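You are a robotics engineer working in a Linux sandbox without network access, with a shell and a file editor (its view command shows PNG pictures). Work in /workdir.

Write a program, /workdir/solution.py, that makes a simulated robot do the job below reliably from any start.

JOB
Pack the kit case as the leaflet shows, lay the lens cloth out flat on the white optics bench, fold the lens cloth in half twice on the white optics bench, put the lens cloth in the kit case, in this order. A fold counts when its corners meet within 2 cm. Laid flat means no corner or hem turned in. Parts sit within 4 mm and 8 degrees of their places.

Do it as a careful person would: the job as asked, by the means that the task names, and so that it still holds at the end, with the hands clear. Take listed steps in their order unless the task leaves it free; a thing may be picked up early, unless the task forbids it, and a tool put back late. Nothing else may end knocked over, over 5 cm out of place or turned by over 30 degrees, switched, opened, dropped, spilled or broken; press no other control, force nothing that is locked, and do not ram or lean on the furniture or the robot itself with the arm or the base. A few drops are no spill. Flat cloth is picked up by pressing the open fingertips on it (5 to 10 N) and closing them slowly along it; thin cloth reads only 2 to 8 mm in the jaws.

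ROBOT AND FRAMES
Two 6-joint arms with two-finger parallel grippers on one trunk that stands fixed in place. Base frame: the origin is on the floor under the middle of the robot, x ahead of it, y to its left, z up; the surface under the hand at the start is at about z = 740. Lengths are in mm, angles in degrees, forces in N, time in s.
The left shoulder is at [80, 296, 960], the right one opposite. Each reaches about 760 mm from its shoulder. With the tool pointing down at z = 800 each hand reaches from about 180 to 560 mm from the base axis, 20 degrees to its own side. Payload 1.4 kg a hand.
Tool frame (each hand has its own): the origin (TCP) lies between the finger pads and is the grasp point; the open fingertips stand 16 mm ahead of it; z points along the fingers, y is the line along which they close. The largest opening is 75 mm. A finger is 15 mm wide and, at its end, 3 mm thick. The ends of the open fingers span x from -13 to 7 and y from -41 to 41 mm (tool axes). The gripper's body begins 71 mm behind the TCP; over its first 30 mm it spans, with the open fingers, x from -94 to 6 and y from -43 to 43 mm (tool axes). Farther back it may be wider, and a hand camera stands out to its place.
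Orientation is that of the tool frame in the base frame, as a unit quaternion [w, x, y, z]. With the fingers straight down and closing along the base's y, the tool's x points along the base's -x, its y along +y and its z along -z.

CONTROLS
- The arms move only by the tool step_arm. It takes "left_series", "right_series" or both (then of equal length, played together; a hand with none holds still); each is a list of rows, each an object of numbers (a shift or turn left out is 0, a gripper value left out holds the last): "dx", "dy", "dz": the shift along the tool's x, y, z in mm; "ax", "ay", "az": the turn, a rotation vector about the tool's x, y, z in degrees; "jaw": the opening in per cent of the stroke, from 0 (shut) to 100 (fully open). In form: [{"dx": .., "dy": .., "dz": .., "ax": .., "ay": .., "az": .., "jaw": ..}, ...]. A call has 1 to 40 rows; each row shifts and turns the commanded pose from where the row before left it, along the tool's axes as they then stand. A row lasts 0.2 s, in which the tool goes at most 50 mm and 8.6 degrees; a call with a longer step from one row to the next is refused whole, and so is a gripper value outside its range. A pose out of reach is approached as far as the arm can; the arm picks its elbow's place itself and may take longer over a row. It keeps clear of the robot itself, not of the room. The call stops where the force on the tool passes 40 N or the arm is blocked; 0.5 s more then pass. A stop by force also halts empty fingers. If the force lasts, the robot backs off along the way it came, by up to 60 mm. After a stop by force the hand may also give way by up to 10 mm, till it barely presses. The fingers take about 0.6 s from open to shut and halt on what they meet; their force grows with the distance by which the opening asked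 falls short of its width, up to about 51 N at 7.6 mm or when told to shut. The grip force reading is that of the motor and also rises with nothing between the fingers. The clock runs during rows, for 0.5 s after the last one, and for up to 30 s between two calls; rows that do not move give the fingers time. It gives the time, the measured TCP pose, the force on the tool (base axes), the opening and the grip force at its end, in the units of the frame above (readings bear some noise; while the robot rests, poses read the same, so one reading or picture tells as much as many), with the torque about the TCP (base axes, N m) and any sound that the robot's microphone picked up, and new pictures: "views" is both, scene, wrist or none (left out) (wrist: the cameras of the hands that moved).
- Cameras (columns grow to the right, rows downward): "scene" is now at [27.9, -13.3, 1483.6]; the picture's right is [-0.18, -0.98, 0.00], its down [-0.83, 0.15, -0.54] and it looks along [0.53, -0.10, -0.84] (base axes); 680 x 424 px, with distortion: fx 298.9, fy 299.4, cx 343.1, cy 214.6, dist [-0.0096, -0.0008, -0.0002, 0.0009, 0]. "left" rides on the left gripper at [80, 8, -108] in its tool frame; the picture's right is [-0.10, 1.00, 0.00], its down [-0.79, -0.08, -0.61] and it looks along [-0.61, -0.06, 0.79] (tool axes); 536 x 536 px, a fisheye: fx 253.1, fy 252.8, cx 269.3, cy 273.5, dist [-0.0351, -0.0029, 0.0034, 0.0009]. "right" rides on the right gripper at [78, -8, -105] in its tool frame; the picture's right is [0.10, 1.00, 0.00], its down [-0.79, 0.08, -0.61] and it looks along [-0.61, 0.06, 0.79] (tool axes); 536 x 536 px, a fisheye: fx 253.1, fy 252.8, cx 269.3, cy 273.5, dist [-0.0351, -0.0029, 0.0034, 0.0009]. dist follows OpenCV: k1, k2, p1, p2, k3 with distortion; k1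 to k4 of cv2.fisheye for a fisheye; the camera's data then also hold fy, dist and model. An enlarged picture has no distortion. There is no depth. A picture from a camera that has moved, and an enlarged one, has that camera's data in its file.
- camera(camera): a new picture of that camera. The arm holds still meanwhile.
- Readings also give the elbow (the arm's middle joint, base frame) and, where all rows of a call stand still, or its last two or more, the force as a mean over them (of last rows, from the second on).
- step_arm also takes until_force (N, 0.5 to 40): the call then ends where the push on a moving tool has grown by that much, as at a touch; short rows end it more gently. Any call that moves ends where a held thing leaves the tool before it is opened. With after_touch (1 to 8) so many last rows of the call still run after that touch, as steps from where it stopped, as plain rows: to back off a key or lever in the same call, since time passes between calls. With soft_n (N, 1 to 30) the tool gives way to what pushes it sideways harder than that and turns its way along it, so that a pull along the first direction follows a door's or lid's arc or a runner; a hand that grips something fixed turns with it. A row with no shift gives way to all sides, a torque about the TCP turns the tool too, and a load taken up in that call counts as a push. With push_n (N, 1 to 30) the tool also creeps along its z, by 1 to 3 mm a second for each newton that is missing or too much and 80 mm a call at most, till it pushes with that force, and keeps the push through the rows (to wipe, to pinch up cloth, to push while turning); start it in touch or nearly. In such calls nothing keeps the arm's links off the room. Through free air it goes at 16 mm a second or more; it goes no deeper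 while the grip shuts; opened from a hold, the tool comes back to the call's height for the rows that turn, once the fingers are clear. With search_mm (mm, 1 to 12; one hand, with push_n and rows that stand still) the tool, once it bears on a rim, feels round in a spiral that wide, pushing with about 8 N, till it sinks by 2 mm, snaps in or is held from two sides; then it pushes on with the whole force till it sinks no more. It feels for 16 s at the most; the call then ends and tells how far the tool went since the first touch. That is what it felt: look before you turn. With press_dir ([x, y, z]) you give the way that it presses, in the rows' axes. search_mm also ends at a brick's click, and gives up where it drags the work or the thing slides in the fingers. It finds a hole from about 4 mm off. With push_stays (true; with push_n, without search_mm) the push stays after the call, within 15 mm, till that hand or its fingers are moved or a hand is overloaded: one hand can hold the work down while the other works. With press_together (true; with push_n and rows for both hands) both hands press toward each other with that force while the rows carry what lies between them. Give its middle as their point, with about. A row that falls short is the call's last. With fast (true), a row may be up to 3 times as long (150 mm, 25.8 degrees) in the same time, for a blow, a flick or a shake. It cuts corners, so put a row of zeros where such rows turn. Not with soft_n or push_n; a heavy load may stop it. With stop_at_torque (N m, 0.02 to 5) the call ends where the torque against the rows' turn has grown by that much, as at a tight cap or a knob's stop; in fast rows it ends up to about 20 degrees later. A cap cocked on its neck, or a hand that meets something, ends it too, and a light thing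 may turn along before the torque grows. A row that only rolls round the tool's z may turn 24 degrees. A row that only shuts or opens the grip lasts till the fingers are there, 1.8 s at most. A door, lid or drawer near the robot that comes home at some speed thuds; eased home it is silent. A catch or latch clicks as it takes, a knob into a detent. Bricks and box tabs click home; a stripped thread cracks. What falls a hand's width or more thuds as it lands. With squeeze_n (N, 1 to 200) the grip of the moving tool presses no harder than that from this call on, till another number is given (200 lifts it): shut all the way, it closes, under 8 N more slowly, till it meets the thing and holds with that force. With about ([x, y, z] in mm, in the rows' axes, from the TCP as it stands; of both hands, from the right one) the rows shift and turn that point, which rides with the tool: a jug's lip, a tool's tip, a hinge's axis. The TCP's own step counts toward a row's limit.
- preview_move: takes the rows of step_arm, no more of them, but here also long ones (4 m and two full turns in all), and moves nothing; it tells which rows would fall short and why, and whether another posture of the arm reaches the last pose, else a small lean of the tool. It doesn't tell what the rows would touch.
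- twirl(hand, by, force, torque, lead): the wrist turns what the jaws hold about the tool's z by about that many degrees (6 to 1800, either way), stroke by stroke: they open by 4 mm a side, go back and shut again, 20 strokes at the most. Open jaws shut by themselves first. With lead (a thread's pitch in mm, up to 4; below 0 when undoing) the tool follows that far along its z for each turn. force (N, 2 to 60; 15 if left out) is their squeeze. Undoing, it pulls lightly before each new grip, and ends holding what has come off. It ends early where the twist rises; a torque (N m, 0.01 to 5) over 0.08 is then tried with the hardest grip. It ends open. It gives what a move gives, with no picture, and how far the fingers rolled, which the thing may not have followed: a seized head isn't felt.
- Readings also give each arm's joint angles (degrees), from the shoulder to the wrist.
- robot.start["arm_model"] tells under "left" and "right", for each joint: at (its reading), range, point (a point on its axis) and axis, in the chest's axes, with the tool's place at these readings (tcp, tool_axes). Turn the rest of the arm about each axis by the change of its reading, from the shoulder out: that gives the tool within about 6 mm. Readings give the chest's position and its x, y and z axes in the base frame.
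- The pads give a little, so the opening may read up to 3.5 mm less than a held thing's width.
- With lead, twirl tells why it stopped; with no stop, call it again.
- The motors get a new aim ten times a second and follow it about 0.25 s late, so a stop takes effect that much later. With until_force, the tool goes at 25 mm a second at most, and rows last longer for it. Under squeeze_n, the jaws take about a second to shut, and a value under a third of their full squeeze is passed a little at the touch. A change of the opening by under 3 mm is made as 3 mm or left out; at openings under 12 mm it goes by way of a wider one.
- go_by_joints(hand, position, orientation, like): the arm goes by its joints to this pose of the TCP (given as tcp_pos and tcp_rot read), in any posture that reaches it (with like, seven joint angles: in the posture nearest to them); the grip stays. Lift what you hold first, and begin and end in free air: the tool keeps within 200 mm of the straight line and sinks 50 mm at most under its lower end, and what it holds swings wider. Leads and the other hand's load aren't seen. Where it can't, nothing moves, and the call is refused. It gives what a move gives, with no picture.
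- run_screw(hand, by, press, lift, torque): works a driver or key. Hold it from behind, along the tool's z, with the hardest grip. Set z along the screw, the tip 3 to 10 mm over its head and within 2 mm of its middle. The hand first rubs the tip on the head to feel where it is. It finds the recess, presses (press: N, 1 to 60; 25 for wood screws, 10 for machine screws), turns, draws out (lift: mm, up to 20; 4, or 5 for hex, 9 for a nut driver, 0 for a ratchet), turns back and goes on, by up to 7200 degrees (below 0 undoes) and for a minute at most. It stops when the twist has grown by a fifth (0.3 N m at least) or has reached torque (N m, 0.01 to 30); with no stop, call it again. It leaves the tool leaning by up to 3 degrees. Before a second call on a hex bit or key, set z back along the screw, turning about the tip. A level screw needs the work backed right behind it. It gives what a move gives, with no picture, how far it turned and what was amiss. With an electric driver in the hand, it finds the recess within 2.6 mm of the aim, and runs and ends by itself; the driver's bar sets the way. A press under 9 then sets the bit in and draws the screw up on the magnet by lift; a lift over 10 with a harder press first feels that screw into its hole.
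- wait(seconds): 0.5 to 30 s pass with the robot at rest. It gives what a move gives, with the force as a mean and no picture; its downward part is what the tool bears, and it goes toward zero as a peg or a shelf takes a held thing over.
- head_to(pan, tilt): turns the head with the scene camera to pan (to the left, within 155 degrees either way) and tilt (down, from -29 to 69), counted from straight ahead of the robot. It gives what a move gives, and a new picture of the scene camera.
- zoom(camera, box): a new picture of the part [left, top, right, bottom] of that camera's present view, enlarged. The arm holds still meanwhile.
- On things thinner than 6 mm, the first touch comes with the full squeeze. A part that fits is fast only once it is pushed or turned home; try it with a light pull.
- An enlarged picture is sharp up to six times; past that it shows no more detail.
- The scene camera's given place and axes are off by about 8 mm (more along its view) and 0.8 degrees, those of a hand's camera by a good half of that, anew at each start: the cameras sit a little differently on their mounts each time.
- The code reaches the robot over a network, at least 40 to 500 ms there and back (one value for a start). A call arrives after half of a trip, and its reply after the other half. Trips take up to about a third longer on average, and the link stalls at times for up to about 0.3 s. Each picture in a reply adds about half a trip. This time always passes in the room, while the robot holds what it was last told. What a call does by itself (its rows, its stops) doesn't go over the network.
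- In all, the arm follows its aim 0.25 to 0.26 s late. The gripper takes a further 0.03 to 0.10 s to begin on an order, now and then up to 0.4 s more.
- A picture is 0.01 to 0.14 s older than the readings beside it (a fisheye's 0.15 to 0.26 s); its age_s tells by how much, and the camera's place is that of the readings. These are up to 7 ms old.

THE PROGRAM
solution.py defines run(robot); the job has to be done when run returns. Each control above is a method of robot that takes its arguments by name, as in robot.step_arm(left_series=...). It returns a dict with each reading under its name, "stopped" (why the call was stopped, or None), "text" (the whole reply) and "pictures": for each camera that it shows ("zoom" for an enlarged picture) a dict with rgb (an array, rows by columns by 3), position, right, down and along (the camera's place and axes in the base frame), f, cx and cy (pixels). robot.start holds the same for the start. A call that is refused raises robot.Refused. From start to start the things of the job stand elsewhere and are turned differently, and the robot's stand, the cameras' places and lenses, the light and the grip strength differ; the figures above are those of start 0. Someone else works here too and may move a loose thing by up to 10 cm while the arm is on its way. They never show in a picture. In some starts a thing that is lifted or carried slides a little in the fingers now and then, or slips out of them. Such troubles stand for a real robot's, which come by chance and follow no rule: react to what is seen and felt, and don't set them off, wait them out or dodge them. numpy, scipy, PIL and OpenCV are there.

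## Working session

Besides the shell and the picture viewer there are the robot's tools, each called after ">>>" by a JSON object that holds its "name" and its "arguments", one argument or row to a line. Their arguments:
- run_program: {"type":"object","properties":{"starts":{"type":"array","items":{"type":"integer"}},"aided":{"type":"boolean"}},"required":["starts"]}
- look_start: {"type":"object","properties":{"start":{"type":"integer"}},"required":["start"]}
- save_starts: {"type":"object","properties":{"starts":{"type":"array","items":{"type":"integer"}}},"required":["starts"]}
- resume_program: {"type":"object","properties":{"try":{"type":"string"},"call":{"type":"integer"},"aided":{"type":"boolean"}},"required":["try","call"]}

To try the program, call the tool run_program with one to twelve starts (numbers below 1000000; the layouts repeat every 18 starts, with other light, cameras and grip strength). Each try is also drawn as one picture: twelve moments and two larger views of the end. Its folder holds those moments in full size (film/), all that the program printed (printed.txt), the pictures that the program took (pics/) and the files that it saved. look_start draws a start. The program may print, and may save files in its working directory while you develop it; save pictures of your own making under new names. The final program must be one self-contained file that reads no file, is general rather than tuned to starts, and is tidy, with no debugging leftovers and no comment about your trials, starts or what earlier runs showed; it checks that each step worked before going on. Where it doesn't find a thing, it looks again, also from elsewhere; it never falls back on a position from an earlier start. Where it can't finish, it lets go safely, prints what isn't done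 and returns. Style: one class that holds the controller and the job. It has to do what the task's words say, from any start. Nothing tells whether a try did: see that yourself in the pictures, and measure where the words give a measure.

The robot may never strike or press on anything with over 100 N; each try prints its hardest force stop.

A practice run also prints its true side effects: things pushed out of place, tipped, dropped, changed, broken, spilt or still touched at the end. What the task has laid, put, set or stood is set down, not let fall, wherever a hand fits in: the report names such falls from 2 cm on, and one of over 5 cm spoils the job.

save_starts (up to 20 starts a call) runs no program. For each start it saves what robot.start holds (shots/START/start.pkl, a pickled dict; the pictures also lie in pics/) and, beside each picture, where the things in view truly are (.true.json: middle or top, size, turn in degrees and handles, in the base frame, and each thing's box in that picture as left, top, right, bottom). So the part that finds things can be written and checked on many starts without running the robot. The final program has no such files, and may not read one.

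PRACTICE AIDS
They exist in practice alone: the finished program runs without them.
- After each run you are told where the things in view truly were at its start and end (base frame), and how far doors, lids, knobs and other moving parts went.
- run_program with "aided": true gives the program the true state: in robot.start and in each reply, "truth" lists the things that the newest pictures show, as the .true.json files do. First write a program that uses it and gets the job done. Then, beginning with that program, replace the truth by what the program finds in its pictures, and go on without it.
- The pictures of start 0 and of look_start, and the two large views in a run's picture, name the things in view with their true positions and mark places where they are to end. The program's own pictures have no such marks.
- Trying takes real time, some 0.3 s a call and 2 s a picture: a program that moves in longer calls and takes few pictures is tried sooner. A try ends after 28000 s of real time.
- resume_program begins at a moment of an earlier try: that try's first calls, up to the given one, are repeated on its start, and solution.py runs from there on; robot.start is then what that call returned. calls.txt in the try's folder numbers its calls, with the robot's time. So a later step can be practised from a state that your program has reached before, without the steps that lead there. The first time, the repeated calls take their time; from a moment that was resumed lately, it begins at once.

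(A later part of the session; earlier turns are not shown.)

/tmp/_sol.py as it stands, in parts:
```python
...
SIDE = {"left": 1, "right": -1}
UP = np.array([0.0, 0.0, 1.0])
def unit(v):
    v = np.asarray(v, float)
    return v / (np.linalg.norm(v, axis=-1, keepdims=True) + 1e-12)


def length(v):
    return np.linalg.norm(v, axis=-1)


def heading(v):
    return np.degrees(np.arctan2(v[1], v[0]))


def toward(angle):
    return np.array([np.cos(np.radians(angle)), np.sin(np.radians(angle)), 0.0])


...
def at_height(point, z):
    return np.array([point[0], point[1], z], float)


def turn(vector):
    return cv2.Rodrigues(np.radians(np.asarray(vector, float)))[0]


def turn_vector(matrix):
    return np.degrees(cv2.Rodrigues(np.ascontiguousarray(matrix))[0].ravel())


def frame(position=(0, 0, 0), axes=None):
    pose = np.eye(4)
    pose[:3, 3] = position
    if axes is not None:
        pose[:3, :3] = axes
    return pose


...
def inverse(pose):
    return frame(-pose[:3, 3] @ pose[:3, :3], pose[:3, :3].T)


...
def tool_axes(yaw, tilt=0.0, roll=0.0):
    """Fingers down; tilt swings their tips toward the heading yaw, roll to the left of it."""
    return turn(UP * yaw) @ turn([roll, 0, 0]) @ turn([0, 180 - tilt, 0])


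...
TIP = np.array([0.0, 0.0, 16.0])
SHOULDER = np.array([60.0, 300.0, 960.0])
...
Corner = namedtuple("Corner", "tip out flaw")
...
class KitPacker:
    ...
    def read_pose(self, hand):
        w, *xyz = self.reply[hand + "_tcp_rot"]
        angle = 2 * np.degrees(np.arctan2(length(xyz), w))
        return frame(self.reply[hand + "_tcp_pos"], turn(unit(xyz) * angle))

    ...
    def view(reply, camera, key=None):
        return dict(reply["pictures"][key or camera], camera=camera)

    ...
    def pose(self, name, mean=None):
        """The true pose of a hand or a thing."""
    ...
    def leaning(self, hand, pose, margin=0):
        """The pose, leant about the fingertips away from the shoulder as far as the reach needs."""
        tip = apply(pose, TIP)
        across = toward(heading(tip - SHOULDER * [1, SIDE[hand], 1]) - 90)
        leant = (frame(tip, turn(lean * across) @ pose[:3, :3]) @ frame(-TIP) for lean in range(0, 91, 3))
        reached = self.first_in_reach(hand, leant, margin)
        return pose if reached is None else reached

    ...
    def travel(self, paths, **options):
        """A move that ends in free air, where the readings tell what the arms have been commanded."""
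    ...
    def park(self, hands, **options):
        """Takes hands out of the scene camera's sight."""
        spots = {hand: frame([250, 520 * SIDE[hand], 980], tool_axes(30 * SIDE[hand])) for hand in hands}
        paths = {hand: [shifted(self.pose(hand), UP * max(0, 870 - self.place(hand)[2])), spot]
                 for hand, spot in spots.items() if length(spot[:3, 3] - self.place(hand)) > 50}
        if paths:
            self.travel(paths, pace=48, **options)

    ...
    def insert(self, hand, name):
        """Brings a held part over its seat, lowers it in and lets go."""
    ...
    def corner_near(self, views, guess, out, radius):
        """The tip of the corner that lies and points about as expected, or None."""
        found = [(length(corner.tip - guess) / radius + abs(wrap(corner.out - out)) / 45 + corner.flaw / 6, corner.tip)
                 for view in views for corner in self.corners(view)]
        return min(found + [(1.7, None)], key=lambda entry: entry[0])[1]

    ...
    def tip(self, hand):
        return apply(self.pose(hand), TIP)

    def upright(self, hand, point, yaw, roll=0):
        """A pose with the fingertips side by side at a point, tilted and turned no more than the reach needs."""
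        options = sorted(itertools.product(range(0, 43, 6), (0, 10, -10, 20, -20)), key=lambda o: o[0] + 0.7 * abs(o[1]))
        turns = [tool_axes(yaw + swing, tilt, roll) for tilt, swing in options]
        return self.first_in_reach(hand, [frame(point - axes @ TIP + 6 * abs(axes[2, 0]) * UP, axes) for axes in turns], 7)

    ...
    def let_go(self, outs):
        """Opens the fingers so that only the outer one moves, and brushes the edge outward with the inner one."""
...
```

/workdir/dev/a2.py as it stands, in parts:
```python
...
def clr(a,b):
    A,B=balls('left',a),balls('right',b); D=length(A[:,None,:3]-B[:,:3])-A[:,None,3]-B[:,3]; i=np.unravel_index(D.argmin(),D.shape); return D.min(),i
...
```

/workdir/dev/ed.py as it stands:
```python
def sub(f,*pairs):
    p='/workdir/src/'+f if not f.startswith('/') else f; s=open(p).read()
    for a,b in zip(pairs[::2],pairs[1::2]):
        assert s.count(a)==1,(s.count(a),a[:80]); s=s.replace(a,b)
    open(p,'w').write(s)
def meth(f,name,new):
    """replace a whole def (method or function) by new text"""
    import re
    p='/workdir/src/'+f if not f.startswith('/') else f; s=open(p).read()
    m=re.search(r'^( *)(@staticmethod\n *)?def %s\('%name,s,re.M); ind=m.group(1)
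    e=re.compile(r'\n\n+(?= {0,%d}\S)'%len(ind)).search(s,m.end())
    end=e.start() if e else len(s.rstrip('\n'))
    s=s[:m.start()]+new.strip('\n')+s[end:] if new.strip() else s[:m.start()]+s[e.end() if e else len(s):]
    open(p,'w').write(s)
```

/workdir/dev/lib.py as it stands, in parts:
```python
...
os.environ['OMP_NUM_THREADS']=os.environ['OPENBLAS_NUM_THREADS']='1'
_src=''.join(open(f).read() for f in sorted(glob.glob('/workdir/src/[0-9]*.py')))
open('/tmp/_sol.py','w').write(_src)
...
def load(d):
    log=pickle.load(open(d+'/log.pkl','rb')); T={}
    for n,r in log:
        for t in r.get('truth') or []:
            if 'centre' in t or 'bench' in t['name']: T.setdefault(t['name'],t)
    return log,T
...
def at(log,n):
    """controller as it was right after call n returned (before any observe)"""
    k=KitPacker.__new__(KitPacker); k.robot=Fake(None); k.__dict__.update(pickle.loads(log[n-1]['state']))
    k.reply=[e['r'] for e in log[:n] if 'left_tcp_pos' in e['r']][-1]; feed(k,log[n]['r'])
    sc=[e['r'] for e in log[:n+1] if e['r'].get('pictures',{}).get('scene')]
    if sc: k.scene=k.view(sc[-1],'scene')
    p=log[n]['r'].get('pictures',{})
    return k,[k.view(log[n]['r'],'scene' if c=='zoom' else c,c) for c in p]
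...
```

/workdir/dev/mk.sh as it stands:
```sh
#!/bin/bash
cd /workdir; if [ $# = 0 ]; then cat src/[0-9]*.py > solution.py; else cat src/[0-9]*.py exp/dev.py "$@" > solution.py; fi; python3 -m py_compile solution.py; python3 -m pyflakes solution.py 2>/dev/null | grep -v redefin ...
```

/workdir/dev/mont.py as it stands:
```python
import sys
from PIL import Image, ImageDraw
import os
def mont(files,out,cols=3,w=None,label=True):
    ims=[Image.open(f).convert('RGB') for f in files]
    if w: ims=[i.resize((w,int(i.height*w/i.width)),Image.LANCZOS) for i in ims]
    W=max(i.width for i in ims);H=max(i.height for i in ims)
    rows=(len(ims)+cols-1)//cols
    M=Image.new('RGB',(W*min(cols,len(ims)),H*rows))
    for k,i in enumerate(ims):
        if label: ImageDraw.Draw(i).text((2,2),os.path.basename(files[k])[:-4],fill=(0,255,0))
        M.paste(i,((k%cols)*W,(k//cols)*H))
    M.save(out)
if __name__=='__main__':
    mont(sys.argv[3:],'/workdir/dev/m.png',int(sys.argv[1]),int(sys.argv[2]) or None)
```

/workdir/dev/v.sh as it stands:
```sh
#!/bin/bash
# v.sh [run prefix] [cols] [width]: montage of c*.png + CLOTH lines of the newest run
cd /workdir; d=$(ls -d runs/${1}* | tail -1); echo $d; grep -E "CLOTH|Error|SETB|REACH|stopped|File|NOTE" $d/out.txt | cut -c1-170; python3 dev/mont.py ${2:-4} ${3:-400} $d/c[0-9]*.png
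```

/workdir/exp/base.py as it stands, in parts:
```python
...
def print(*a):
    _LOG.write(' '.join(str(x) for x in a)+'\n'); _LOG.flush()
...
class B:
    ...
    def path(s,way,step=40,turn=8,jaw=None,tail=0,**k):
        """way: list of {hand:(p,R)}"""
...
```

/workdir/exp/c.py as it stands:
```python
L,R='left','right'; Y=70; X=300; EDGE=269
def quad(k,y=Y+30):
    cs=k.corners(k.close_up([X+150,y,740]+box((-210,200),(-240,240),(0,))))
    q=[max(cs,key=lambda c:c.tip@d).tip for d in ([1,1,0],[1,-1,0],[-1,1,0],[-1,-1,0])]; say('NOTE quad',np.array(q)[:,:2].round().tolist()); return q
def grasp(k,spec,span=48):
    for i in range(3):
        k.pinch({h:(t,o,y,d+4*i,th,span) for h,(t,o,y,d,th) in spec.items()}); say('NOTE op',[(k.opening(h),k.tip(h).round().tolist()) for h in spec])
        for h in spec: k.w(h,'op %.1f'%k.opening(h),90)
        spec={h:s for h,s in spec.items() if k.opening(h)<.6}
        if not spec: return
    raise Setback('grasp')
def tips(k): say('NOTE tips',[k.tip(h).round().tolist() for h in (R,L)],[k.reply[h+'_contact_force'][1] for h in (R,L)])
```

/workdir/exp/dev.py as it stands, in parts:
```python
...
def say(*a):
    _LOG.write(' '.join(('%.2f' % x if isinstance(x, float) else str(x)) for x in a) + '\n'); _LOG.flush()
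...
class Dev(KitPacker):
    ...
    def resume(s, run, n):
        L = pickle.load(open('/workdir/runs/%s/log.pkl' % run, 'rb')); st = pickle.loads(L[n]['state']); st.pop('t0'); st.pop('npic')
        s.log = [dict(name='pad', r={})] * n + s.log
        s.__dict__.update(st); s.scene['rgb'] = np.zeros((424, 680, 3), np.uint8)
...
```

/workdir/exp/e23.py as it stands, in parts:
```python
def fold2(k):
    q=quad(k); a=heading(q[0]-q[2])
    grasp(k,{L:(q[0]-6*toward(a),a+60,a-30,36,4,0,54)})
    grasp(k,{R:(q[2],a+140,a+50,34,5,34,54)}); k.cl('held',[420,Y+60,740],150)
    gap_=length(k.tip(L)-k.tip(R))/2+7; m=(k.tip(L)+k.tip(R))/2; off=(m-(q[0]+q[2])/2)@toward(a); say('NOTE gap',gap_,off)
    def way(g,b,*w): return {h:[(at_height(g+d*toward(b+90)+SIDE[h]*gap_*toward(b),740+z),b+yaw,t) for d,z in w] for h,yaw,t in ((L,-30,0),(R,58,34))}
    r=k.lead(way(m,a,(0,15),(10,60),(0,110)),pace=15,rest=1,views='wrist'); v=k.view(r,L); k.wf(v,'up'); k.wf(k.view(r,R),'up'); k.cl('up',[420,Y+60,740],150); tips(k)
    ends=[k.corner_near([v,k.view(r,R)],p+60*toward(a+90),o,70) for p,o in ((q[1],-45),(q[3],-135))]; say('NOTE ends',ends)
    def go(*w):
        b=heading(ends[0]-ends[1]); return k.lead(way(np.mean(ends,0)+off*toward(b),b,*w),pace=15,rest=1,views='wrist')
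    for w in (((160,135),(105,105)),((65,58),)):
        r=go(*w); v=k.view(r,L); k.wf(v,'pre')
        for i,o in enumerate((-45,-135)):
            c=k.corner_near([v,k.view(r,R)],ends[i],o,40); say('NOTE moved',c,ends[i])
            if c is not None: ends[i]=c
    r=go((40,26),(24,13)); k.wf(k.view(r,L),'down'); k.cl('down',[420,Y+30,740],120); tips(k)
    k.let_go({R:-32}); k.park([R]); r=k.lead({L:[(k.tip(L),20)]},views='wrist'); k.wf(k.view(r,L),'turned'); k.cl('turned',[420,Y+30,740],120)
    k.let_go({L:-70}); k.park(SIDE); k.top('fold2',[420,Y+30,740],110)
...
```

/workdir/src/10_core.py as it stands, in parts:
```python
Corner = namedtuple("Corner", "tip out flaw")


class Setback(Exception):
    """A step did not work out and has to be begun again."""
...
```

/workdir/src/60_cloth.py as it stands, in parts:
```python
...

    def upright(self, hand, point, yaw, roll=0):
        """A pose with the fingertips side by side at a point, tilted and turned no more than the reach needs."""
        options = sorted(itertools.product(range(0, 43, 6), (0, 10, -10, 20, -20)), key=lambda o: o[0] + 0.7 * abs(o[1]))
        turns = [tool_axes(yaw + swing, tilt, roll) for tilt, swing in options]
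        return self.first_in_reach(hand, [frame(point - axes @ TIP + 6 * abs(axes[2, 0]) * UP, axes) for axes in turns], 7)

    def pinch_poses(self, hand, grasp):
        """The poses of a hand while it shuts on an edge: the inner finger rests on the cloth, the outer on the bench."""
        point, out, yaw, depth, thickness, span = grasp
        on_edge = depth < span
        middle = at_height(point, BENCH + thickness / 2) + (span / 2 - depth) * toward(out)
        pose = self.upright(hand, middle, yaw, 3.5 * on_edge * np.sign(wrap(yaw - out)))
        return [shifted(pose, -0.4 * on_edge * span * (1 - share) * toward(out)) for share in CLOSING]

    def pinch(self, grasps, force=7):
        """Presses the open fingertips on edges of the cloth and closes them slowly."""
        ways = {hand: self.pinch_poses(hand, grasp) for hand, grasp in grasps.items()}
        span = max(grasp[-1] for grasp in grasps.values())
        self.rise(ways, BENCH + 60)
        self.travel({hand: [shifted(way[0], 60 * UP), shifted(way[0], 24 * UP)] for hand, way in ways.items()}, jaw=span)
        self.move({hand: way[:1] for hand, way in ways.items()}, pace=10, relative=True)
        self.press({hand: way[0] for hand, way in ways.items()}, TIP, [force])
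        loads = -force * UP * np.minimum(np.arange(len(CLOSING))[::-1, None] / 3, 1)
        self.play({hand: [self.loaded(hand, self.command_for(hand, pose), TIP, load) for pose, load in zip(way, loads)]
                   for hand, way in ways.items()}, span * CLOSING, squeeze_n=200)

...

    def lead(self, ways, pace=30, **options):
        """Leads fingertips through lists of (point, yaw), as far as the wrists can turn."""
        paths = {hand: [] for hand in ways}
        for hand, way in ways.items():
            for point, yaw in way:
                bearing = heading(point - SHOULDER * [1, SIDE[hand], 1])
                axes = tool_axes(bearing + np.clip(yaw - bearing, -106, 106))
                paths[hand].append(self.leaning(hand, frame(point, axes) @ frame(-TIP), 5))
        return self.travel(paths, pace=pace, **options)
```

View /workdir/dev/m.png

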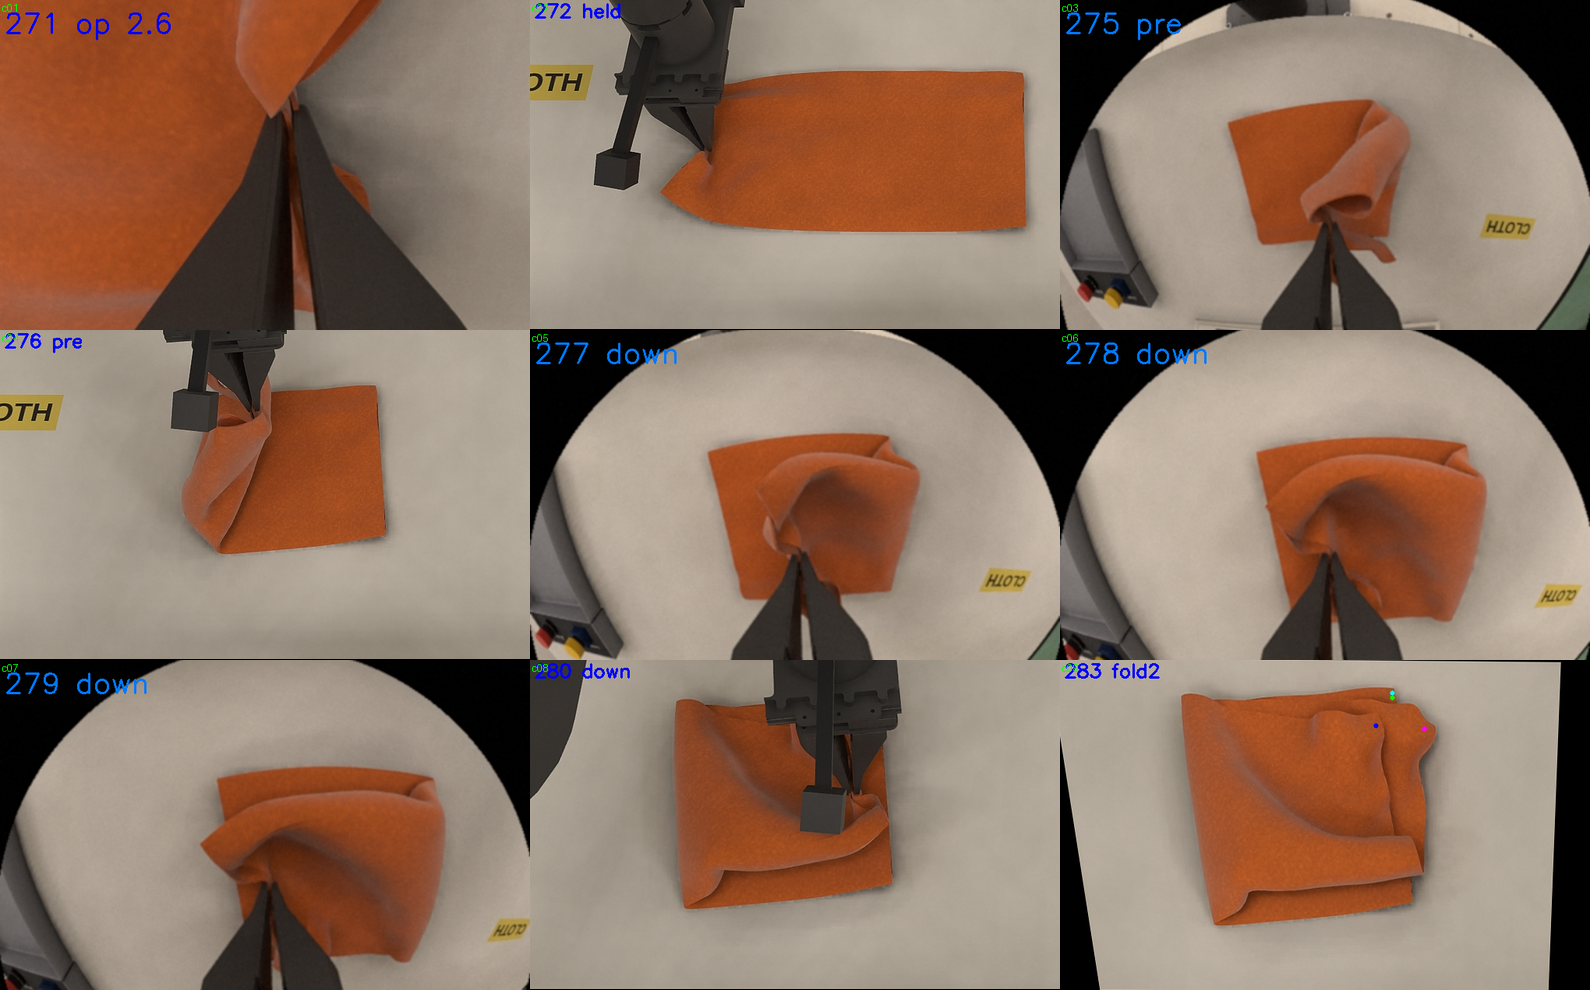

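```bash
cd /workdir; cat >> dev/ed.py <<'E'
import glob
def S(*pairs):
    """replace unique text in whichever src file has it"""
    for a,b in zip(pairs[::2],pairs[1::2]):
        fs=[f for f in glob.glob('/workdir/src/[0-9]*.py') if a in open(f).read()]; assert len(fs)==1,(fs,a[:80]); sub(fs[0],a,b)
def M(name,new):
    fs=[f for f in glob.glob('/workdir/src/[0-9]*.py') if 'def %s('%name in open(f).read()]; assert len(fs)==1,(fs,name); meth(fs[0],name,new)
E
sed -i 's|^cd /workdir; d=|cd /workdir; rm -f dev/m.png; d=|; s|\*.png$|*.png 2>/dev/null|' dev/v.sh
python3 - <<'E'
import sys; sys.path.insert(0,'dev')
from ed import *
S('''Corner = namedtuple("Corner", "tip out flaw")
''','''Corner = namedtuple("Corner", "tip out flaw")
# A pinch at a point of the hem: the inner finger comes down depth inside of it, against the heading out.
Pinch = namedtuple("Pinch", "point out yaw depth thickness tilt span", defaults=(20, 2, 0, 48))
''','def upright(self, hand, point, yaw, roll=0):','def upright(self, hand, point, yaw, least_tilt=0, roll=0):','range(0, 43, 6)','range(least_tilt, 43, 3)',
'point, out, yaw, depth, thickness, span = grasp','point, out, yaw, depth, thickness, tilt, span = grasp','middle, yaw, 3.5','middle, yaw, tilt, 3.5','grasp[-1] for','grasp.span for')
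M('lead','''
    def lead(self, ways, pace=30, **options):
        """Leads fingertips through lists of (point, yaw) or (point, yaw, tilt), as far as the wrists can turn."""
        paths = {hand: [] for hand in ways}
        for hand, way in ways.items():
            for point, yaw, *tilt in way:
                bearing = heading(point - SHOULDER * [1, SIDE[hand], 1])
                axes = tool_axes(bearing + np.clip(yaw - bearing, -106, 106), *tilt)
                paths[hand].append(self.leaning(hand, frame(point, axes) @ frame(-TIP), 5))
        return self.travel(paths, pace=pace, **options)
''')
sub('/workdir/exp/c.py','{h:(t,o,y,d+4*i,th,span) for h,(t,o,y,d,th) in spec.items()}','{h:Pinch(*s)._replace(depth=s[3]+4*i) for h,s in spec.items()}')
E
dev/mk.sh exp/c.py exp/e23.py
```

```text
(no output)
```

>>> {"name": "resume_program", "arguments": {
  "try": "030_start4",
  "call": 264,
  "aided": true
}}

```text
start 4: the program ran to its end; ended at 508 s after 9 calls; force stops 0; side effects: lens cloth is still touched; picture: runs/033_start4/film.png
truly, at the start (base frame, mm): vision camera middle [477.0, -101.0, 765.0], turned 147.0 degrees; camera lens middle [536.0, 35.0, 765.0], turned -97.0 degrees; dust cap middle [482.0, 60.0, 748.0], turned -76.0 degrees; lens cap middle [574.0, -24.0, 748.0], turned 88.0 degrees; lens cloth middle [486.0, 295.0, 760.0], its own corners [[434.0, 344.0, 741.0], [494.0, 303.0, 741.0], [594.0, 205.0, 741.0], [458.0, 271.0, 774.0]], 19% lying open; white optics bench top [555.0, 70.0, 740.0], turned -90.0 degrees; kit case top [410.0, -255.0, 744.0], turned -90.0 degrees; kit case middle [448.0, -255.0, 757.0], turned -90.0 degrees
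truly, at the end (base frame, mm): vision camera middle [559.0, -207.0, 769.0], turned 89.0 degrees; camera lens middle [557.0, -313.0, 769.0], turned -128.0 degrees; dust cap middle [559.0, -207.0, 798.0], turned -106.0 degrees; lens cap middle [558.0, -313.0, 797.0], turned 53.0 degrees; lens cloth middle [414.0, 109.0, 742.0], its own corners [[458.0, 224.0, 759.0], [480.0, -37.0, 741.0], [483.0, -38.0, 742.0], [463.0, 221.0, 757.0]], 47% lying open; white optics bench top [555.0, 70.0, 740.0], turned -90.0 degrees; leaflet middle [749.0, 117.0, 873.0], turned -90.0 degrees
EXC
```

```bash
cd /workdir; dev/v.sh '' 4 400
```

```text
runs/033_start4
NOTE quad [[495.0, 233.0], [495.0, -61.0], [357.0, 238.0], [347.0, -59.0]]
NOTE op [(3.0, [472.0, 211.0, 742.0])]
273 t508/29 r [348.9 160.4 838.7] yaw 41 tilt 32 F [0 1 0] op 53.6  REACH  
  File "solution.py", line 1290, in run
  File "solution.py", line 1347, in main
  File "solution.py", line 1331, in fold2
  File "solution.py", line 1322, in grasp
    k.pinch({h:Pinch(*s)._replace(depth=s[3]+4*i) for h,s in spec.items()}); say('NOTE op',[(k.opening(h),k.tip(h).round().tolist()) for h in spec])
  File "solution.py", line 1218, in pinch
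  File "solution.py", line 750, in travel
    raise Setback("the move was stopped: " + reply["stopped"])
<run_path>.Setback: the move was stopped: out of reach
```

View /workdir/dev/m.png

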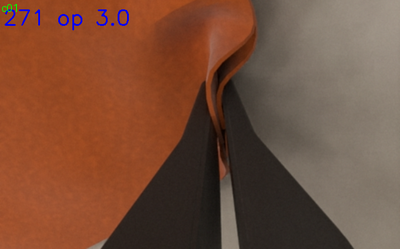

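```bash
cd /workdir/dev; cat > a1.py <<'E'
from a2 import *
log=L('033_start4'); r=log[273]['r']
for k_,v in r.items():
    if 'reach' in k_: print(k_,':',v)
print([l for l in r['text'].split('\n') if 'reach' in l or 'meet' in l]); print(len(log[273]['args']['right_series']))
k,_=at(log,273)
print(clr(k.pose('left'),k.pose('right')),clr(k.read_pose('left'),k.read_pose('right')))
for h in SIDE: print(k.pose(h)[:3,3],k.read_pose(h)[:3,3],np.degrees(k.posture[h]))
E
python3 a1.py; ls ../runs/033_start4/film | tail -3; python3 mont.py 2 700 $(ls ../runs/033_start4/film/*.png | tail -2)
```

```text
right hand out of reach, approached as far as the arm can : row 19 (row 19: the arm would meet the other arm; short by 28.0 mm and 3.0 degrees)
['right hand out of reach, approached as far as the arm can: row 19 (row 19: the arm would meet the other arm; short by 28.0 mm and 3.0 degrees)']
21
(np.float64(35.81532136040873), (np.int64(19), np.int64(10))) (np.float64(44.25304722214328), (np.int64(19), np.int64(10)))
[472.9 211.6 757.3] [456.5 222.2 758.9] [-11.8  52.6  66.2  62.3  -3.4  19. ]
[348.9 160.4 838.7] [323.7 186.4 851.2] [ 63.6  47.2  57.5  42.3 -12.1  19.7]
09_508s.png
10_508s.png
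11_508s.png
```

View /workdir/dev/m.png

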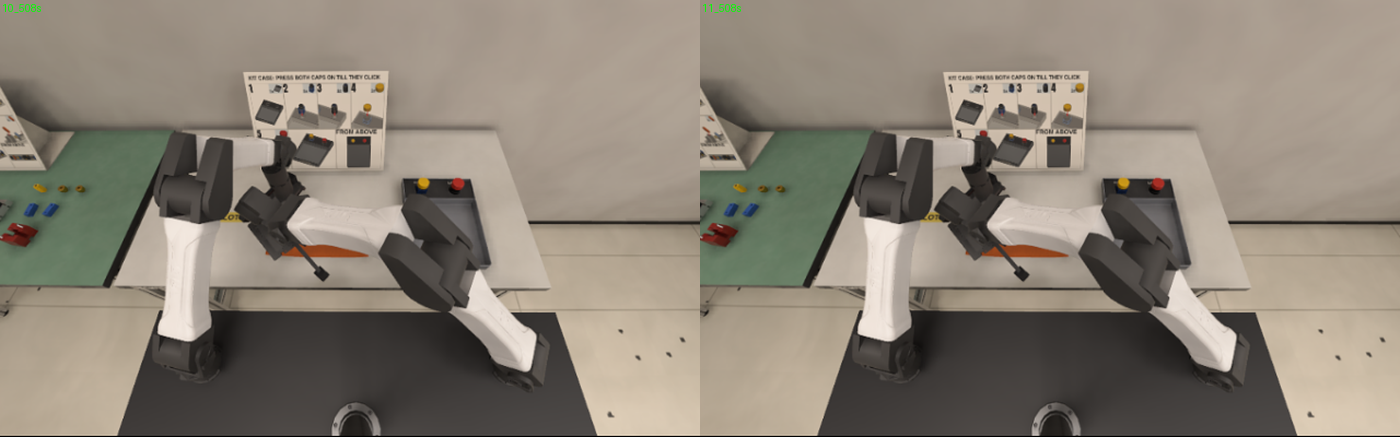

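```bash
cd /workdir; cat > exp/e24.py <<'E'
def rows(a, poses):
    poses=[a]+poses; ch=[inverse(p)@q for p,q in zip(poses,poses[1:])]
    return [dict(zip(("dx","dy","dz","ax","ay","az"),np.r_[c[:3,3],turn_vector(c[:3,:3])].round(3).tolist())) for c in ch]
def main(k):
    k.park(SIDE); D=[]
    def P(h,p,yaw,t=0): return k.leaning(h,frame(p,tool_axes(yaw,t))@frame(-TIP),3)
    for y,z,dz in ((215,742,0),(215,742,30),(215,850,0),(140,875,0),(10,750,0),(140,742,0)):
        for ly in (-10,-30,-50):
            for ry,rt in ((40,34),(60,34),(60,42),(90,34)):
                W={'left':[P('left',[465,y,z],ly)]*30,'right':[P('right',[465-d,y,z+dz],ry,rt) for d in np.arange(165,75,-3)]}
                r=k.robot.preview_move(**{h+'_series':rows(k.aim[h],p) for h,p in W.items()}); D.append(((y,z,dz,ly,ry,rt),W,r['text']))
    pickle.dump(D,open('D.pkl','wb'))
E
dev/mk.sh exp/e24.py
```

```text
(no output)
```

>>> {"name": "run_program", "arguments": {
  "starts": [4],
  "aided": true
}}

```text
start 4: the program ran to its end; ended at 20 s after 73 calls; force stops 0; side effects: none; picture: runs/034_start4/film.png
truly, at the start (base frame, mm): vision camera middle [477.0, -101.0, 765.0], turned 147.0 degrees; camera lens middle [536.0, 35.0, 765.0], turned -97.0 degrees; dust cap middle [482.0, 60.0, 748.0], turned -76.0 degrees; lens cap middle [574.0, -24.0, 748.0], turned 88.0 degrees; lens cloth middle [486.0, 295.0, 760.0], its own corners [[434.0, 344.0, 741.0], [494.0, 303.0, 741.0], [594.0, 205.0, 741.0], [458.0, 271.0, 774.0]], 19% lying open; white optics bench top [555.0, 70.0, 740.0], turned -90.0 degrees; kit case top [410.0, -255.0, 744.0], turned -90.0 degrees; kit case middle [448.0, -255.0, 757.0], turned -90.0 degrees
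truly, at the end (base frame, mm): vision camera middle [477.0, -101.0, 765.0], turned 147.0 degrees; camera lens middle [536.0, 35.0, 765.0], turned -97.0 degrees; dust cap middle [482.0, 60.0, 748.0], turned -76.0 degrees; lens cap middle [574.0, -24.0, 748.0], turned 88.0 degrees; lens cloth middle [486.0, 295.0, 760.0], its own corners [[434.0, 344.0, 741.0], [494.0, 303.0, 741.0], [594.0, 205.0, 741.0], [458.0, 271.0, 774.0]], 19% lying open; white optics bench top [555.0, 70.0, 740.0], turned -90.0 degrees; kit case top [410.0, -255.0, 744.0], turned -90.0 degrees; kit case middle [448.0, -255.0, 757.0], turned -90.0 degrees
```

```bash
cd /workdir; python3 - <<'E'
import pickle,re
D=pickle.load(open('runs/034_start4/D.pkl','rb'))
print(D[0][2][:900]); print(D[50][2][:900])
E
```

```text
right hand would fall short: row 1, 2, 3, 4, 5, 6, 7, 8, 9, 10, 11, 12, 13, 14, 15, 16, 17, 18, 19, 20, 21, 22, 23, 24, 25, 26, 27, 28, 29, 30 (row 1: the arm would meet the robot's body; short by 168.0 mm and 17.0 degrees; another posture of the arm reaches the last pose)
every row is in reach
```

```bash
cd /workdir; cat > dev/a3.py <<'E'
import pickle,re,sys
D=pickle.load(open('/workdir/runs/%s_start4/D.pkl'%sys.argv[1],'rb'))
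o=''
for i,(c,W,t) in enumerate(D):
    m=re.search(r'\(row (\d+): ([^;]*)',t)
    if i%4==0: o+='\n%s'%(c[:4],)
    o+='  %s:%s'%(c[4:],'ok' if not m else '%d%s'%(round(W['left'][-1][0,3]-W['right'][int(m.group(1))-1][0,3]-16*W['right'][-1][0,2]),m.group(2)[-4:]))
print(o)
E
python3 dev/a3.py 034
```

```text
(215, 742, 0, -10)  (40, 34):165body  (60, 34):ok  (60, 42):ok  (90, 34):ok
(215, 742, 0, -30)  (40, 34):165body  (60, 34):ok  (60, 42):ok  (90, 34):ok
(215, 742, 0, -50)  (40, 34):165body  (60, 34):ok  (60, 42):ok  (90, 34):78 arm
(215, 742, 30, -10)  (40, 34):165body  (60, 34):ok  (60, 42):ok  (90, 34):81 arm
(215, 742, 30, -30)  (40, 34):165body  (60, 34):ok  (60, 42):ok  (90, 34):90 arm
(215, 742, 30, -50)  (40, 34):165body  (60, 34):ok  (60, 42):ok  (90, 34):102 arm
(215, 850, 0, -10)  (40, 34):ok  (60, 34):ok  (60, 42):ok  (90, 34):ok
(215, 850, 0, -30)  (40, 34):ok  (60, 34):ok  (60, 42):ok  (90, 34):ok
(215, 850, 0, -50)  (40, 34):ok  (60, 34):ok  (60, 42):ok  (90, 34):99 arm
(140, 875, 0, -10)  (40, 34):ok  (60, 34):ok  (60, 42):ok  (90, 34):79 arm
(140, 875, 0, -30)  (40, 34):ok  (60, 34):ok  (60, 42):ok  (90, 34):94 arm
(140, 875, 0, -50)  (40, 34):ok  (60, 34):79 arm  (60, 42):ok  (90, 34):112 arm
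(10, 750, 0, -10)  (40, 34):164body  (60, 34):ok  (60, 42):ok  (90, 34):ok
(10, 750, 0, -30)  (40, 34):164body  (60, 34):ok  (60, 42):ok  (90, 34):95 arm
(10, 750, 0, -50)  (40, 34):164body  (60, 34):ok  (60, 42):ok  (90, 34):104 arm
(140, 742, 0, -10)  (40, 34):165body  (60, 34):ok  (60, 42):ok  (90, 34):ok
(140, 742, 0, -30)  (40, 34):165body  (60, 34):ok  (60, 42):ok  (90, 34):ok
(140, 742, 0, -50)  (40, 34):165body  (60, 34):ok  (60, 42):ok  (90, 34):84 arm
```

```bash
cd /workdir; python3 - <<'E'
import sys; sys.path.insert(0,'dev')
from ed import *
sub('/workdir/exp/e23.py','''4,0,54)})
    grasp(k,{R:(q[2],a+140,a+50,34''','''4,0,54),R:(q[2],a+146,a+56,34''')
E
dev/mk.sh exp/c.py exp/e23.py
```

```text
(no output)
```

>>> {"name": "resume_program", "arguments": {
  "try": "030_start4",
  "call": 264,
  "aided": true
}}

```text
start 4: the program ran to its end; ended at 510 s after 11 calls; force stops 0; side effects: lens cloth is still touched; picture: runs/035_start4/film.png
truly, at the start (base frame, mm): vision camera middle [477.0, -101.0, 765.0], turned 147.0 degrees; camera lens middle [536.0, 35.0, 765.0], turned -97.0 degrees; dust cap middle [482.0, 60.0, 748.0], turned -76.0 degrees; lens cap middle [574.0, -24.0, 748.0], turned 88.0 degrees; lens cloth middle [486.0, 295.0, 760.0], its own corners [[434.0, 344.0, 741.0], [494.0, 303.0, 741.0], [594.0, 205.0, 741.0], [458.0, 271.0, 774.0]], 19% lying open; white optics bench top [555.0, 70.0, 740.0], turned -90.0 degrees; kit case top [410.0, -255.0, 744.0], turned -90.0 degrees; kit case middle [448.0, -255.0, 757.0], turned -90.0 degrees
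truly, at the end (base frame, mm): vision camera middle [559.0, -207.0, 769.0], turned 89.0 degrees; camera lens middle [557.0, -313.0, 769.0], turned -128.0 degrees; dust cap middle [559.0, -207.0, 798.0], turned -106.0 degrees; lens cap middle [558.0, -313.0, 797.0], turned 53.0 degrees; lens cloth middle [419.0, 134.0, 771.0], its own corners [[456.0, 227.0, 854.0], [497.0, 4.0, 741.0], [500.0, 3.0, 742.0], [450.0, 230.0, 870.0]], 41% lying open; white optics bench top [555.0, 70.0, 740.0], turned -90.0 degrees; kit case top [412.0, -258.0, 744.0], turned -91.0 degrees; leaflet middle [749.0, 117.0, 873.0], turned -90.0 degrees
EXC
```

```bash
cd /workdir; dev/v.sh '' 4 400
```

```text
runs/035_start4
NOTE quad [[495.0, 233.0], [495.0, -61.0], [357.0, 238.0], [347.0, -59.0]]
NOTE op [(2.6, [471.0, 213.0, 742.0]), (2.9, [380.0, 220.0, 748.0])]
CLOTH 273 held [[464, 215, 752], [489, -49, 741], [492, -49, 742], [458, 218, 768]] 0.47 768.00 sides [265.   3. 270.  17.] 
NOTE gap 52.43 0.57
CLOTH 275 up [[466, 215, 854], [507, -8, 741], [510, -9, 742], [460, 218, 870]] 0.41 870.00 sides [253.   3. 265.  17.] 
NOTE tips [[374.0, 215.0, 844.0], [475.0, 214.0, 844.0]] [-0.1, 0.8]
NOTE ends [array([512.5,  -8.5, 742. ]), None]
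  File "solution.py", line 1290, in run
  File "solution.py", line 1346, in main
  File "solution.py", line 1338, in fold2
  File "solution.py", line 1336, in go
TypeError: unsupported operand type(s) for -: 'float' and 'NoneType'
```

View /workdir/dev/m.png

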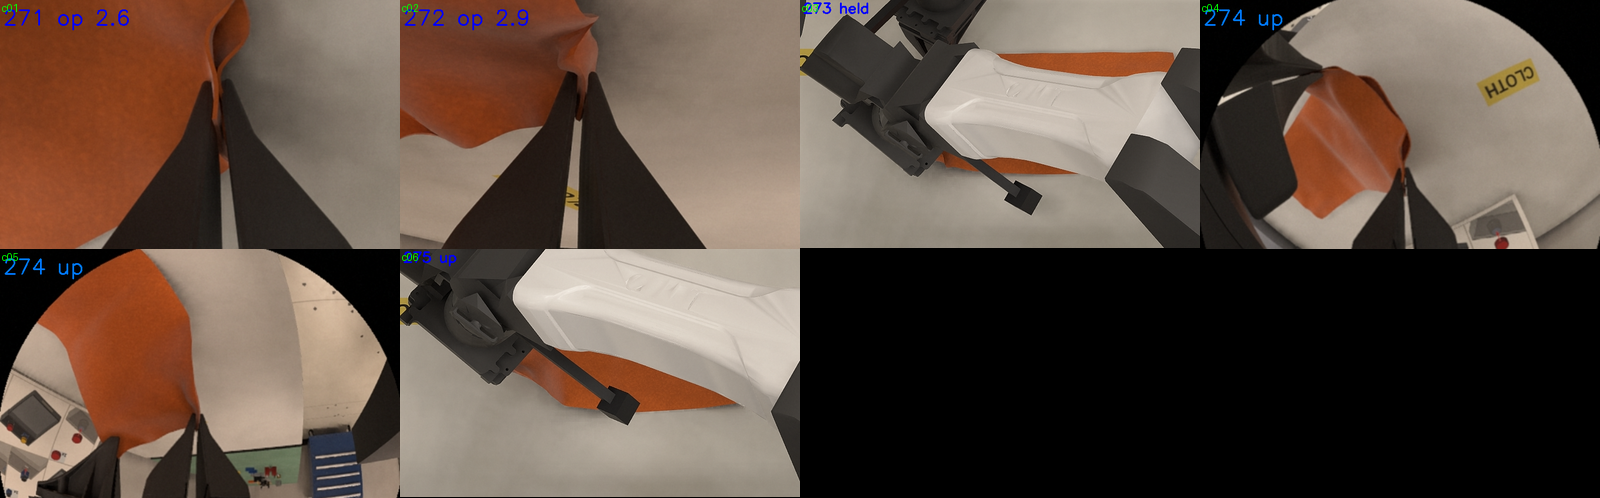

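```bash
cd /workdir; python3 - <<'E'
import sys; sys.path.insert(0,'dev')
from ed import *
S('''            tip = apex if length(apex - points[i]) < 12 else points[i]
            found.append(Corner(tip, heading(-first[i] - second[i]), abs''','''            tip, reach = (apex, 3) if length(apex - points[i]) < 12 else (points[i], 2)
            out = heading(unit(tip - ahead[reach][i]) + unit(tip - behind[reach][i]))
            found.append(Corner(tip, out, abs''','corner.flaw / 6, corner.tip)','corner.flaw / 6, corner)','The tip of the corner that','The corner that')
E
cat > exp/e23.py <<'E'
def fold2(k):
    a=-2; G=122; st=k.tip(L)
    def go(g,b,*w): return k.lead({h:[(at_height(g+d*toward(b+90)-s*toward(b),740+z),b+yaw,t) for d,z in w] for h,yaw,t,s in ((L,-25,0,0),(R,58,34,G))},pace=15,rest=1,views='wrist')
    v=k.view(go(st+8*toward(a),a,(0,110)),L); k.wf(v,'up'); tips(k); c=k.corner_near([v],[512,-8,740],-45,60)
    for w in (((160,135),(105,105)),((65,58),),((40,26),),((22,13),)):
        say('NOTE c',c); b=c.out+45; v=k.view(go(c.tip-12*toward(b),b,*w),L); k.wf(v,'pre'); c=k.corner_near([v],c.tip,c.out,30) or c
    k.cl('down',[420,Y+30,740],120); tips(k)
    k.let_go({R:-32}); k.park([R]); r=k.lead({L:[(k.tip(L),20)]},views='wrist'); k.wf(k.view(r,L),'turned'); k.cl('turned',[420,Y+30,740],120)
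    k.let_go({L:-70}); k.park(SIDE); k.top('fold2',[420,Y+30,740],110)
def main(k):
    k.resume('035_start4',275); fold2(k)
E
dev/mk.sh exp/c.py exp/e23.py
```

```text
(no output)
```

>>> {"name": "resume_program", "arguments": {
  "try": "035_start4",
  "call": 275,
  "aided": true
}}

```text
start 4: the program ran to its end; ended at 523 s after 8 calls; force stops 0; side effects: lens cloth is still touched; picture: runs/036_start4/film.png
truly, at the start (base frame, mm): vision camera middle [477.0, -101.0, 765.0], turned 147.0 degrees; camera lens middle [536.0, 35.0, 765.0], turned -97.0 degrees; dust cap middle [482.0, 60.0, 748.0], turned -76.0 degrees; lens cap middle [574.0, -24.0, 748.0], turned 88.0 degrees; lens cloth middle [486.0, 295.0, 760.0], its own corners [[434.0, 344.0, 741.0], [494.0, 303.0, 741.0], [594.0, 205.0, 741.0], [458.0, 271.0, 774.0]], 19% lying open; white optics bench top [555.0, 70.0, 740.0], turned -90.0 degrees; kit case top [410.0, -255.0, 744.0], turned -90.0 degrees; kit case middle [448.0, -255.0, 757.0], turned -90.0 degrees
truly, at the end (base frame, mm): camera lens middle [557.0, -313.0, 769.0], turned -128.0 degrees; dust cap middle [559.0, -207.0, 798.0], turned -106.0 degrees; lens cap middle [558.0, -313.0, 797.0], turned 53.0 degrees; lens cloth middle [435.0, 57.0, 747.0], its own corners [[488.0, 26.0, 765.0], [507.0, 2.0, 742.0], [510.0, 0.0, 744.0], [481.0, 32.0, 780.0]], 24% lying open; white optics bench top [555.0, 70.0, 740.0], turned -90.0 degrees; leaflet middle [749.0, 117.0, 873.0], turned -90.0 degrees; kit case middle [450.0, -258.0, 757.0], turned -91.0 degrees
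EXC
```

```bash
cd /workdir; dev/v.sh '' 3 500
```

```text
runs/036_start4
NOTE tips [[369.0, 214.0, 850.0], [477.0, 213.0, 847.0]] [0.4, 0.7]
NOTE c Corner(tip=array([516.1,  -9.3, 742. ]), out=np.float64(-45.42794446018863), flaw=np.float64(2.219381239408647))
NOTE c Corner(tip=array([500.4, -14.3, 742. ]), out=np.float64(-64.32723521362905), flaw=np.float64(1.9813207962082893))
NOTE c Corner(tip=array([512.3, -15.3, 742. ]), out=np.float64(-62.6009613477843), flaw=np.float64(4.957663241947813))
NOTE c Corner(tip=array([512.3, -15.3, 742. ]), out=np.float64(-62.6009613477843), flaw=np.float64(4.957663241947813))
CLOTH 281 down [[495, 16, 765], [510, -10, 742], [513, -13, 743], [488, 21, 781]] 0.24 781.00 sides [38.  4. 57. 18.] 
NOTE tips [[398.0, 47.0, 756.0], [501.0, 13.0, 756.0]] [1.8, 2.2]
282 t522/42 r [413.4  15.4 782.4] yaw 40 tilt 34 F [0 0 0] op 35.8  REACH  
283 t523/44 r [413.5  15.4 782.3] yaw 40 tilt 34 F [-1 -1 -1] op 35.8  REACH  
  File "solution.py", line 1291, in run
  File "solution.py", line 1339, in main
  File "solution.py", line 1336, in fold2
  File "solution.py", line 783, in park
  File "solution.py", line 750, in travel
    raise Setback("the move was stopped: " + reply["stopped"])
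<run_path>.Setback: the move was stopped: out of reach
```

View /workdir/dev/m.png

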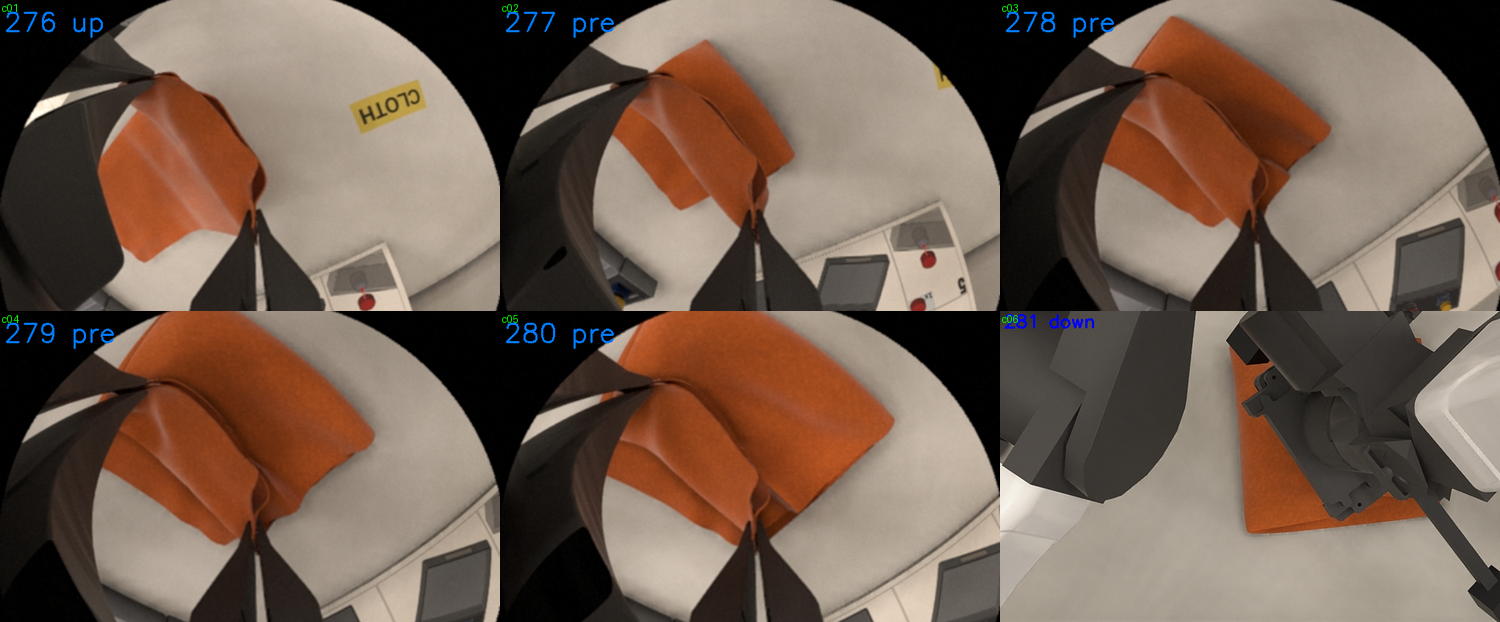

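```bash
cd /workdir
cat > exp/e22.py <<'E'
def fold2(k):
    q=quad(k); m=(q[0]+q[2])/2; g=(q[1]+q[3])/2; along=unit(m-g); a=heading(q[0]-q[2])
    grasp(k,{L:(m,a+90,a,35,4,0,52)}); k.cl('held',[420,Y+60,740],150); st=k.tip(L)
    r=k.lead({L:[(st+10*UP,a),(st+25*along+110*UP,a)]},pace=15); st=k.tip(L); q=quad(k); ends=[q[1],q[3]]
    def way(*w):
        g=np.mean(ends,0); b=heading(ends[0]-ends[1]); return {L:[(at_height(g+d*toward(b+90),740+z),b) for d,z in w]}
    r=k.lead(way((160,125),(110,100)),pace=20,rest=1,views='wrist'); v=k.view(r,L); k.wf(v,'pre'); k.cl('pre',[420,Y+60,740],150)
    for w in ((72,58),(48,26)):
        for i,o in enumerate((-45,-135)):
            c=k.corner_near([v],ends[i],o,40); say('NOTE moved',c,ends[i])
            if c is not None: ends[i]=c.tip
        r=k.lead(way(w),pace=15,rest=1,views='wrist'); v=k.view(r,L); k.wf(v,'down')
    r=k.lead(way((32,13)),pace=15,views='wrist'); k.wf(k.view(r,L),'down'); k.cl('down',[420,Y+30,740],120); tips(k)
    k.let_go({L:heading(ends[0]-ends[1])-90}); k.park(SIDE); k.top('fold2',[420,Y+10,740],110)
def main(k):
    k.resume('030_start4',264); fold2(k)
E
dev/mk.sh exp/c.py exp/e22.py
```

```text
(no output)
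```

>>> {"name": "resume_program", "arguments": {
  "try": "030_start4",
  "call": 264,
  "aided": true
}}

```text
start 4: the program ran to its end; ended at 520 s after 19 calls; force stops 0; side effects: none; picture: runs/037_start4/film.png
truly, at the start (base frame, mm): vision camera middle [477.0, -101.0, 765.0], turned 147.0 degrees; camera lens middle [536.0, 35.0, 765.0], turned -97.0 degrees; dust cap middle [482.0, 60.0, 748.0], turned -76.0 degrees; lens cap middle [574.0, -24.0, 748.0], turned 88.0 degrees; lens cloth middle [486.0, 295.0, 760.0], its own corners [[434.0, 344.0, 741.0], [494.0, 303.0, 741.0], [594.0, 205.0, 741.0], [458.0, 271.0, 774.0]], 19% lying open; white optics bench top [555.0, 70.0, 740.0], turned -90.0 degrees; kit case top [410.0, -255.0, 744.0], turned -90.0 degrees; kit case middle [448.0, -255.0, 757.0], turned -90.0 degrees
truly, at the end (base frame, mm): vision camera middle [559.0, -207.0, 769.0], turned 89.0 degrees; camera lens middle [557.0, -313.0, 769.0], turned -128.0 degrees; dust cap middle [559.0, -207.0, 798.0], turned -106.0 degrees; lens cap middle [558.0, -313.0, 797.0], turned 53.0 degrees; lens cloth middle [401.0, 86.0, 745.0], its own corners [[464.0, 22.0, 757.0], [476.0, 25.0, 741.0], [478.0, 23.0, 743.0], [462.0, 26.0, 746.0]], 26% lying open; white optics bench top [555.0, 70.0, 740.0], turned -90.0 degrees; kit case top [412.0, -258.0, 744.0], turned -91.0 degrees; kit case middle [450.0, -258.0, 757.0], turned -91.0 degrees
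```

```bash
cd /workdir; dev/v.sh '' 3 450
```

```text
runs/037_start4
NOTE quad [[495.0, 233.0], [495.0, -61.0], [357.0, 238.0], [347.0, -59.0]]
NOTE op [(4.5, [422.0, 208.0, 741.0])]
CLOTH 272 held [[474, 234, 745], [486, -54, 742], [488, -56, 743], [472, 222, 754]] 0.49 761.00 sides [288.   3. 279.  15.] 
NOTE quad [[417.0, 308.0], [491.0, 14.0], [417.0, 308.0], [344.0, 12.0]]
CLOTH 276 pre [[445, 160, 843], [482, 16, 742], [485, 14, 743], [464, 139, 852]] 0.28 866.00 sides [180.   4. 167.  30.] 
NOTE moved Corner(tip=array([489.1,  14.9, 742. ]), out=np.float64(-43.57003325116016), flaw=np.float64(1.6800819897189498)) [490.7  14.3 742. ]
NOTE moved Corner(tip=array([341.8,  13. , 742. ]), out=np.float64(-133.69348836622544), flaw=np.float64(0.874676260454084)) [344.   11.9 742. ]
NOTE moved Corner(tip=array([486.,  15., 742.]), out=np.float64(-46.824340542078914), flaw=np.float64(1.5968140708643168)) [489.1  14.9 742. ]
NOTE moved Corner(tip=array([341.6,  11.9, 742. ]), out=np.float64(-133.34622369033457), flaw=np.float64(0.7321094712543937)) [341.8  13.  742. ]
CLOTH 280 down [[455, 80, 761], [482, 15, 742], [485, 14, 744], [463, 55, 770]] 0.25 788.00 sides [73.  4. 53. 28.] 
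NOTE tips [[252.0, -522.0, 966.0], [411.0, 46.0, 754.0]] [0.3, 0.6]
CLOTH 283 fold2 [[474, 10, 757], [486, 13, 741], [488, 11, 743], [472, 14, 746]] 0.26 761.00 sides [20.  3. 17. 12.] 
```

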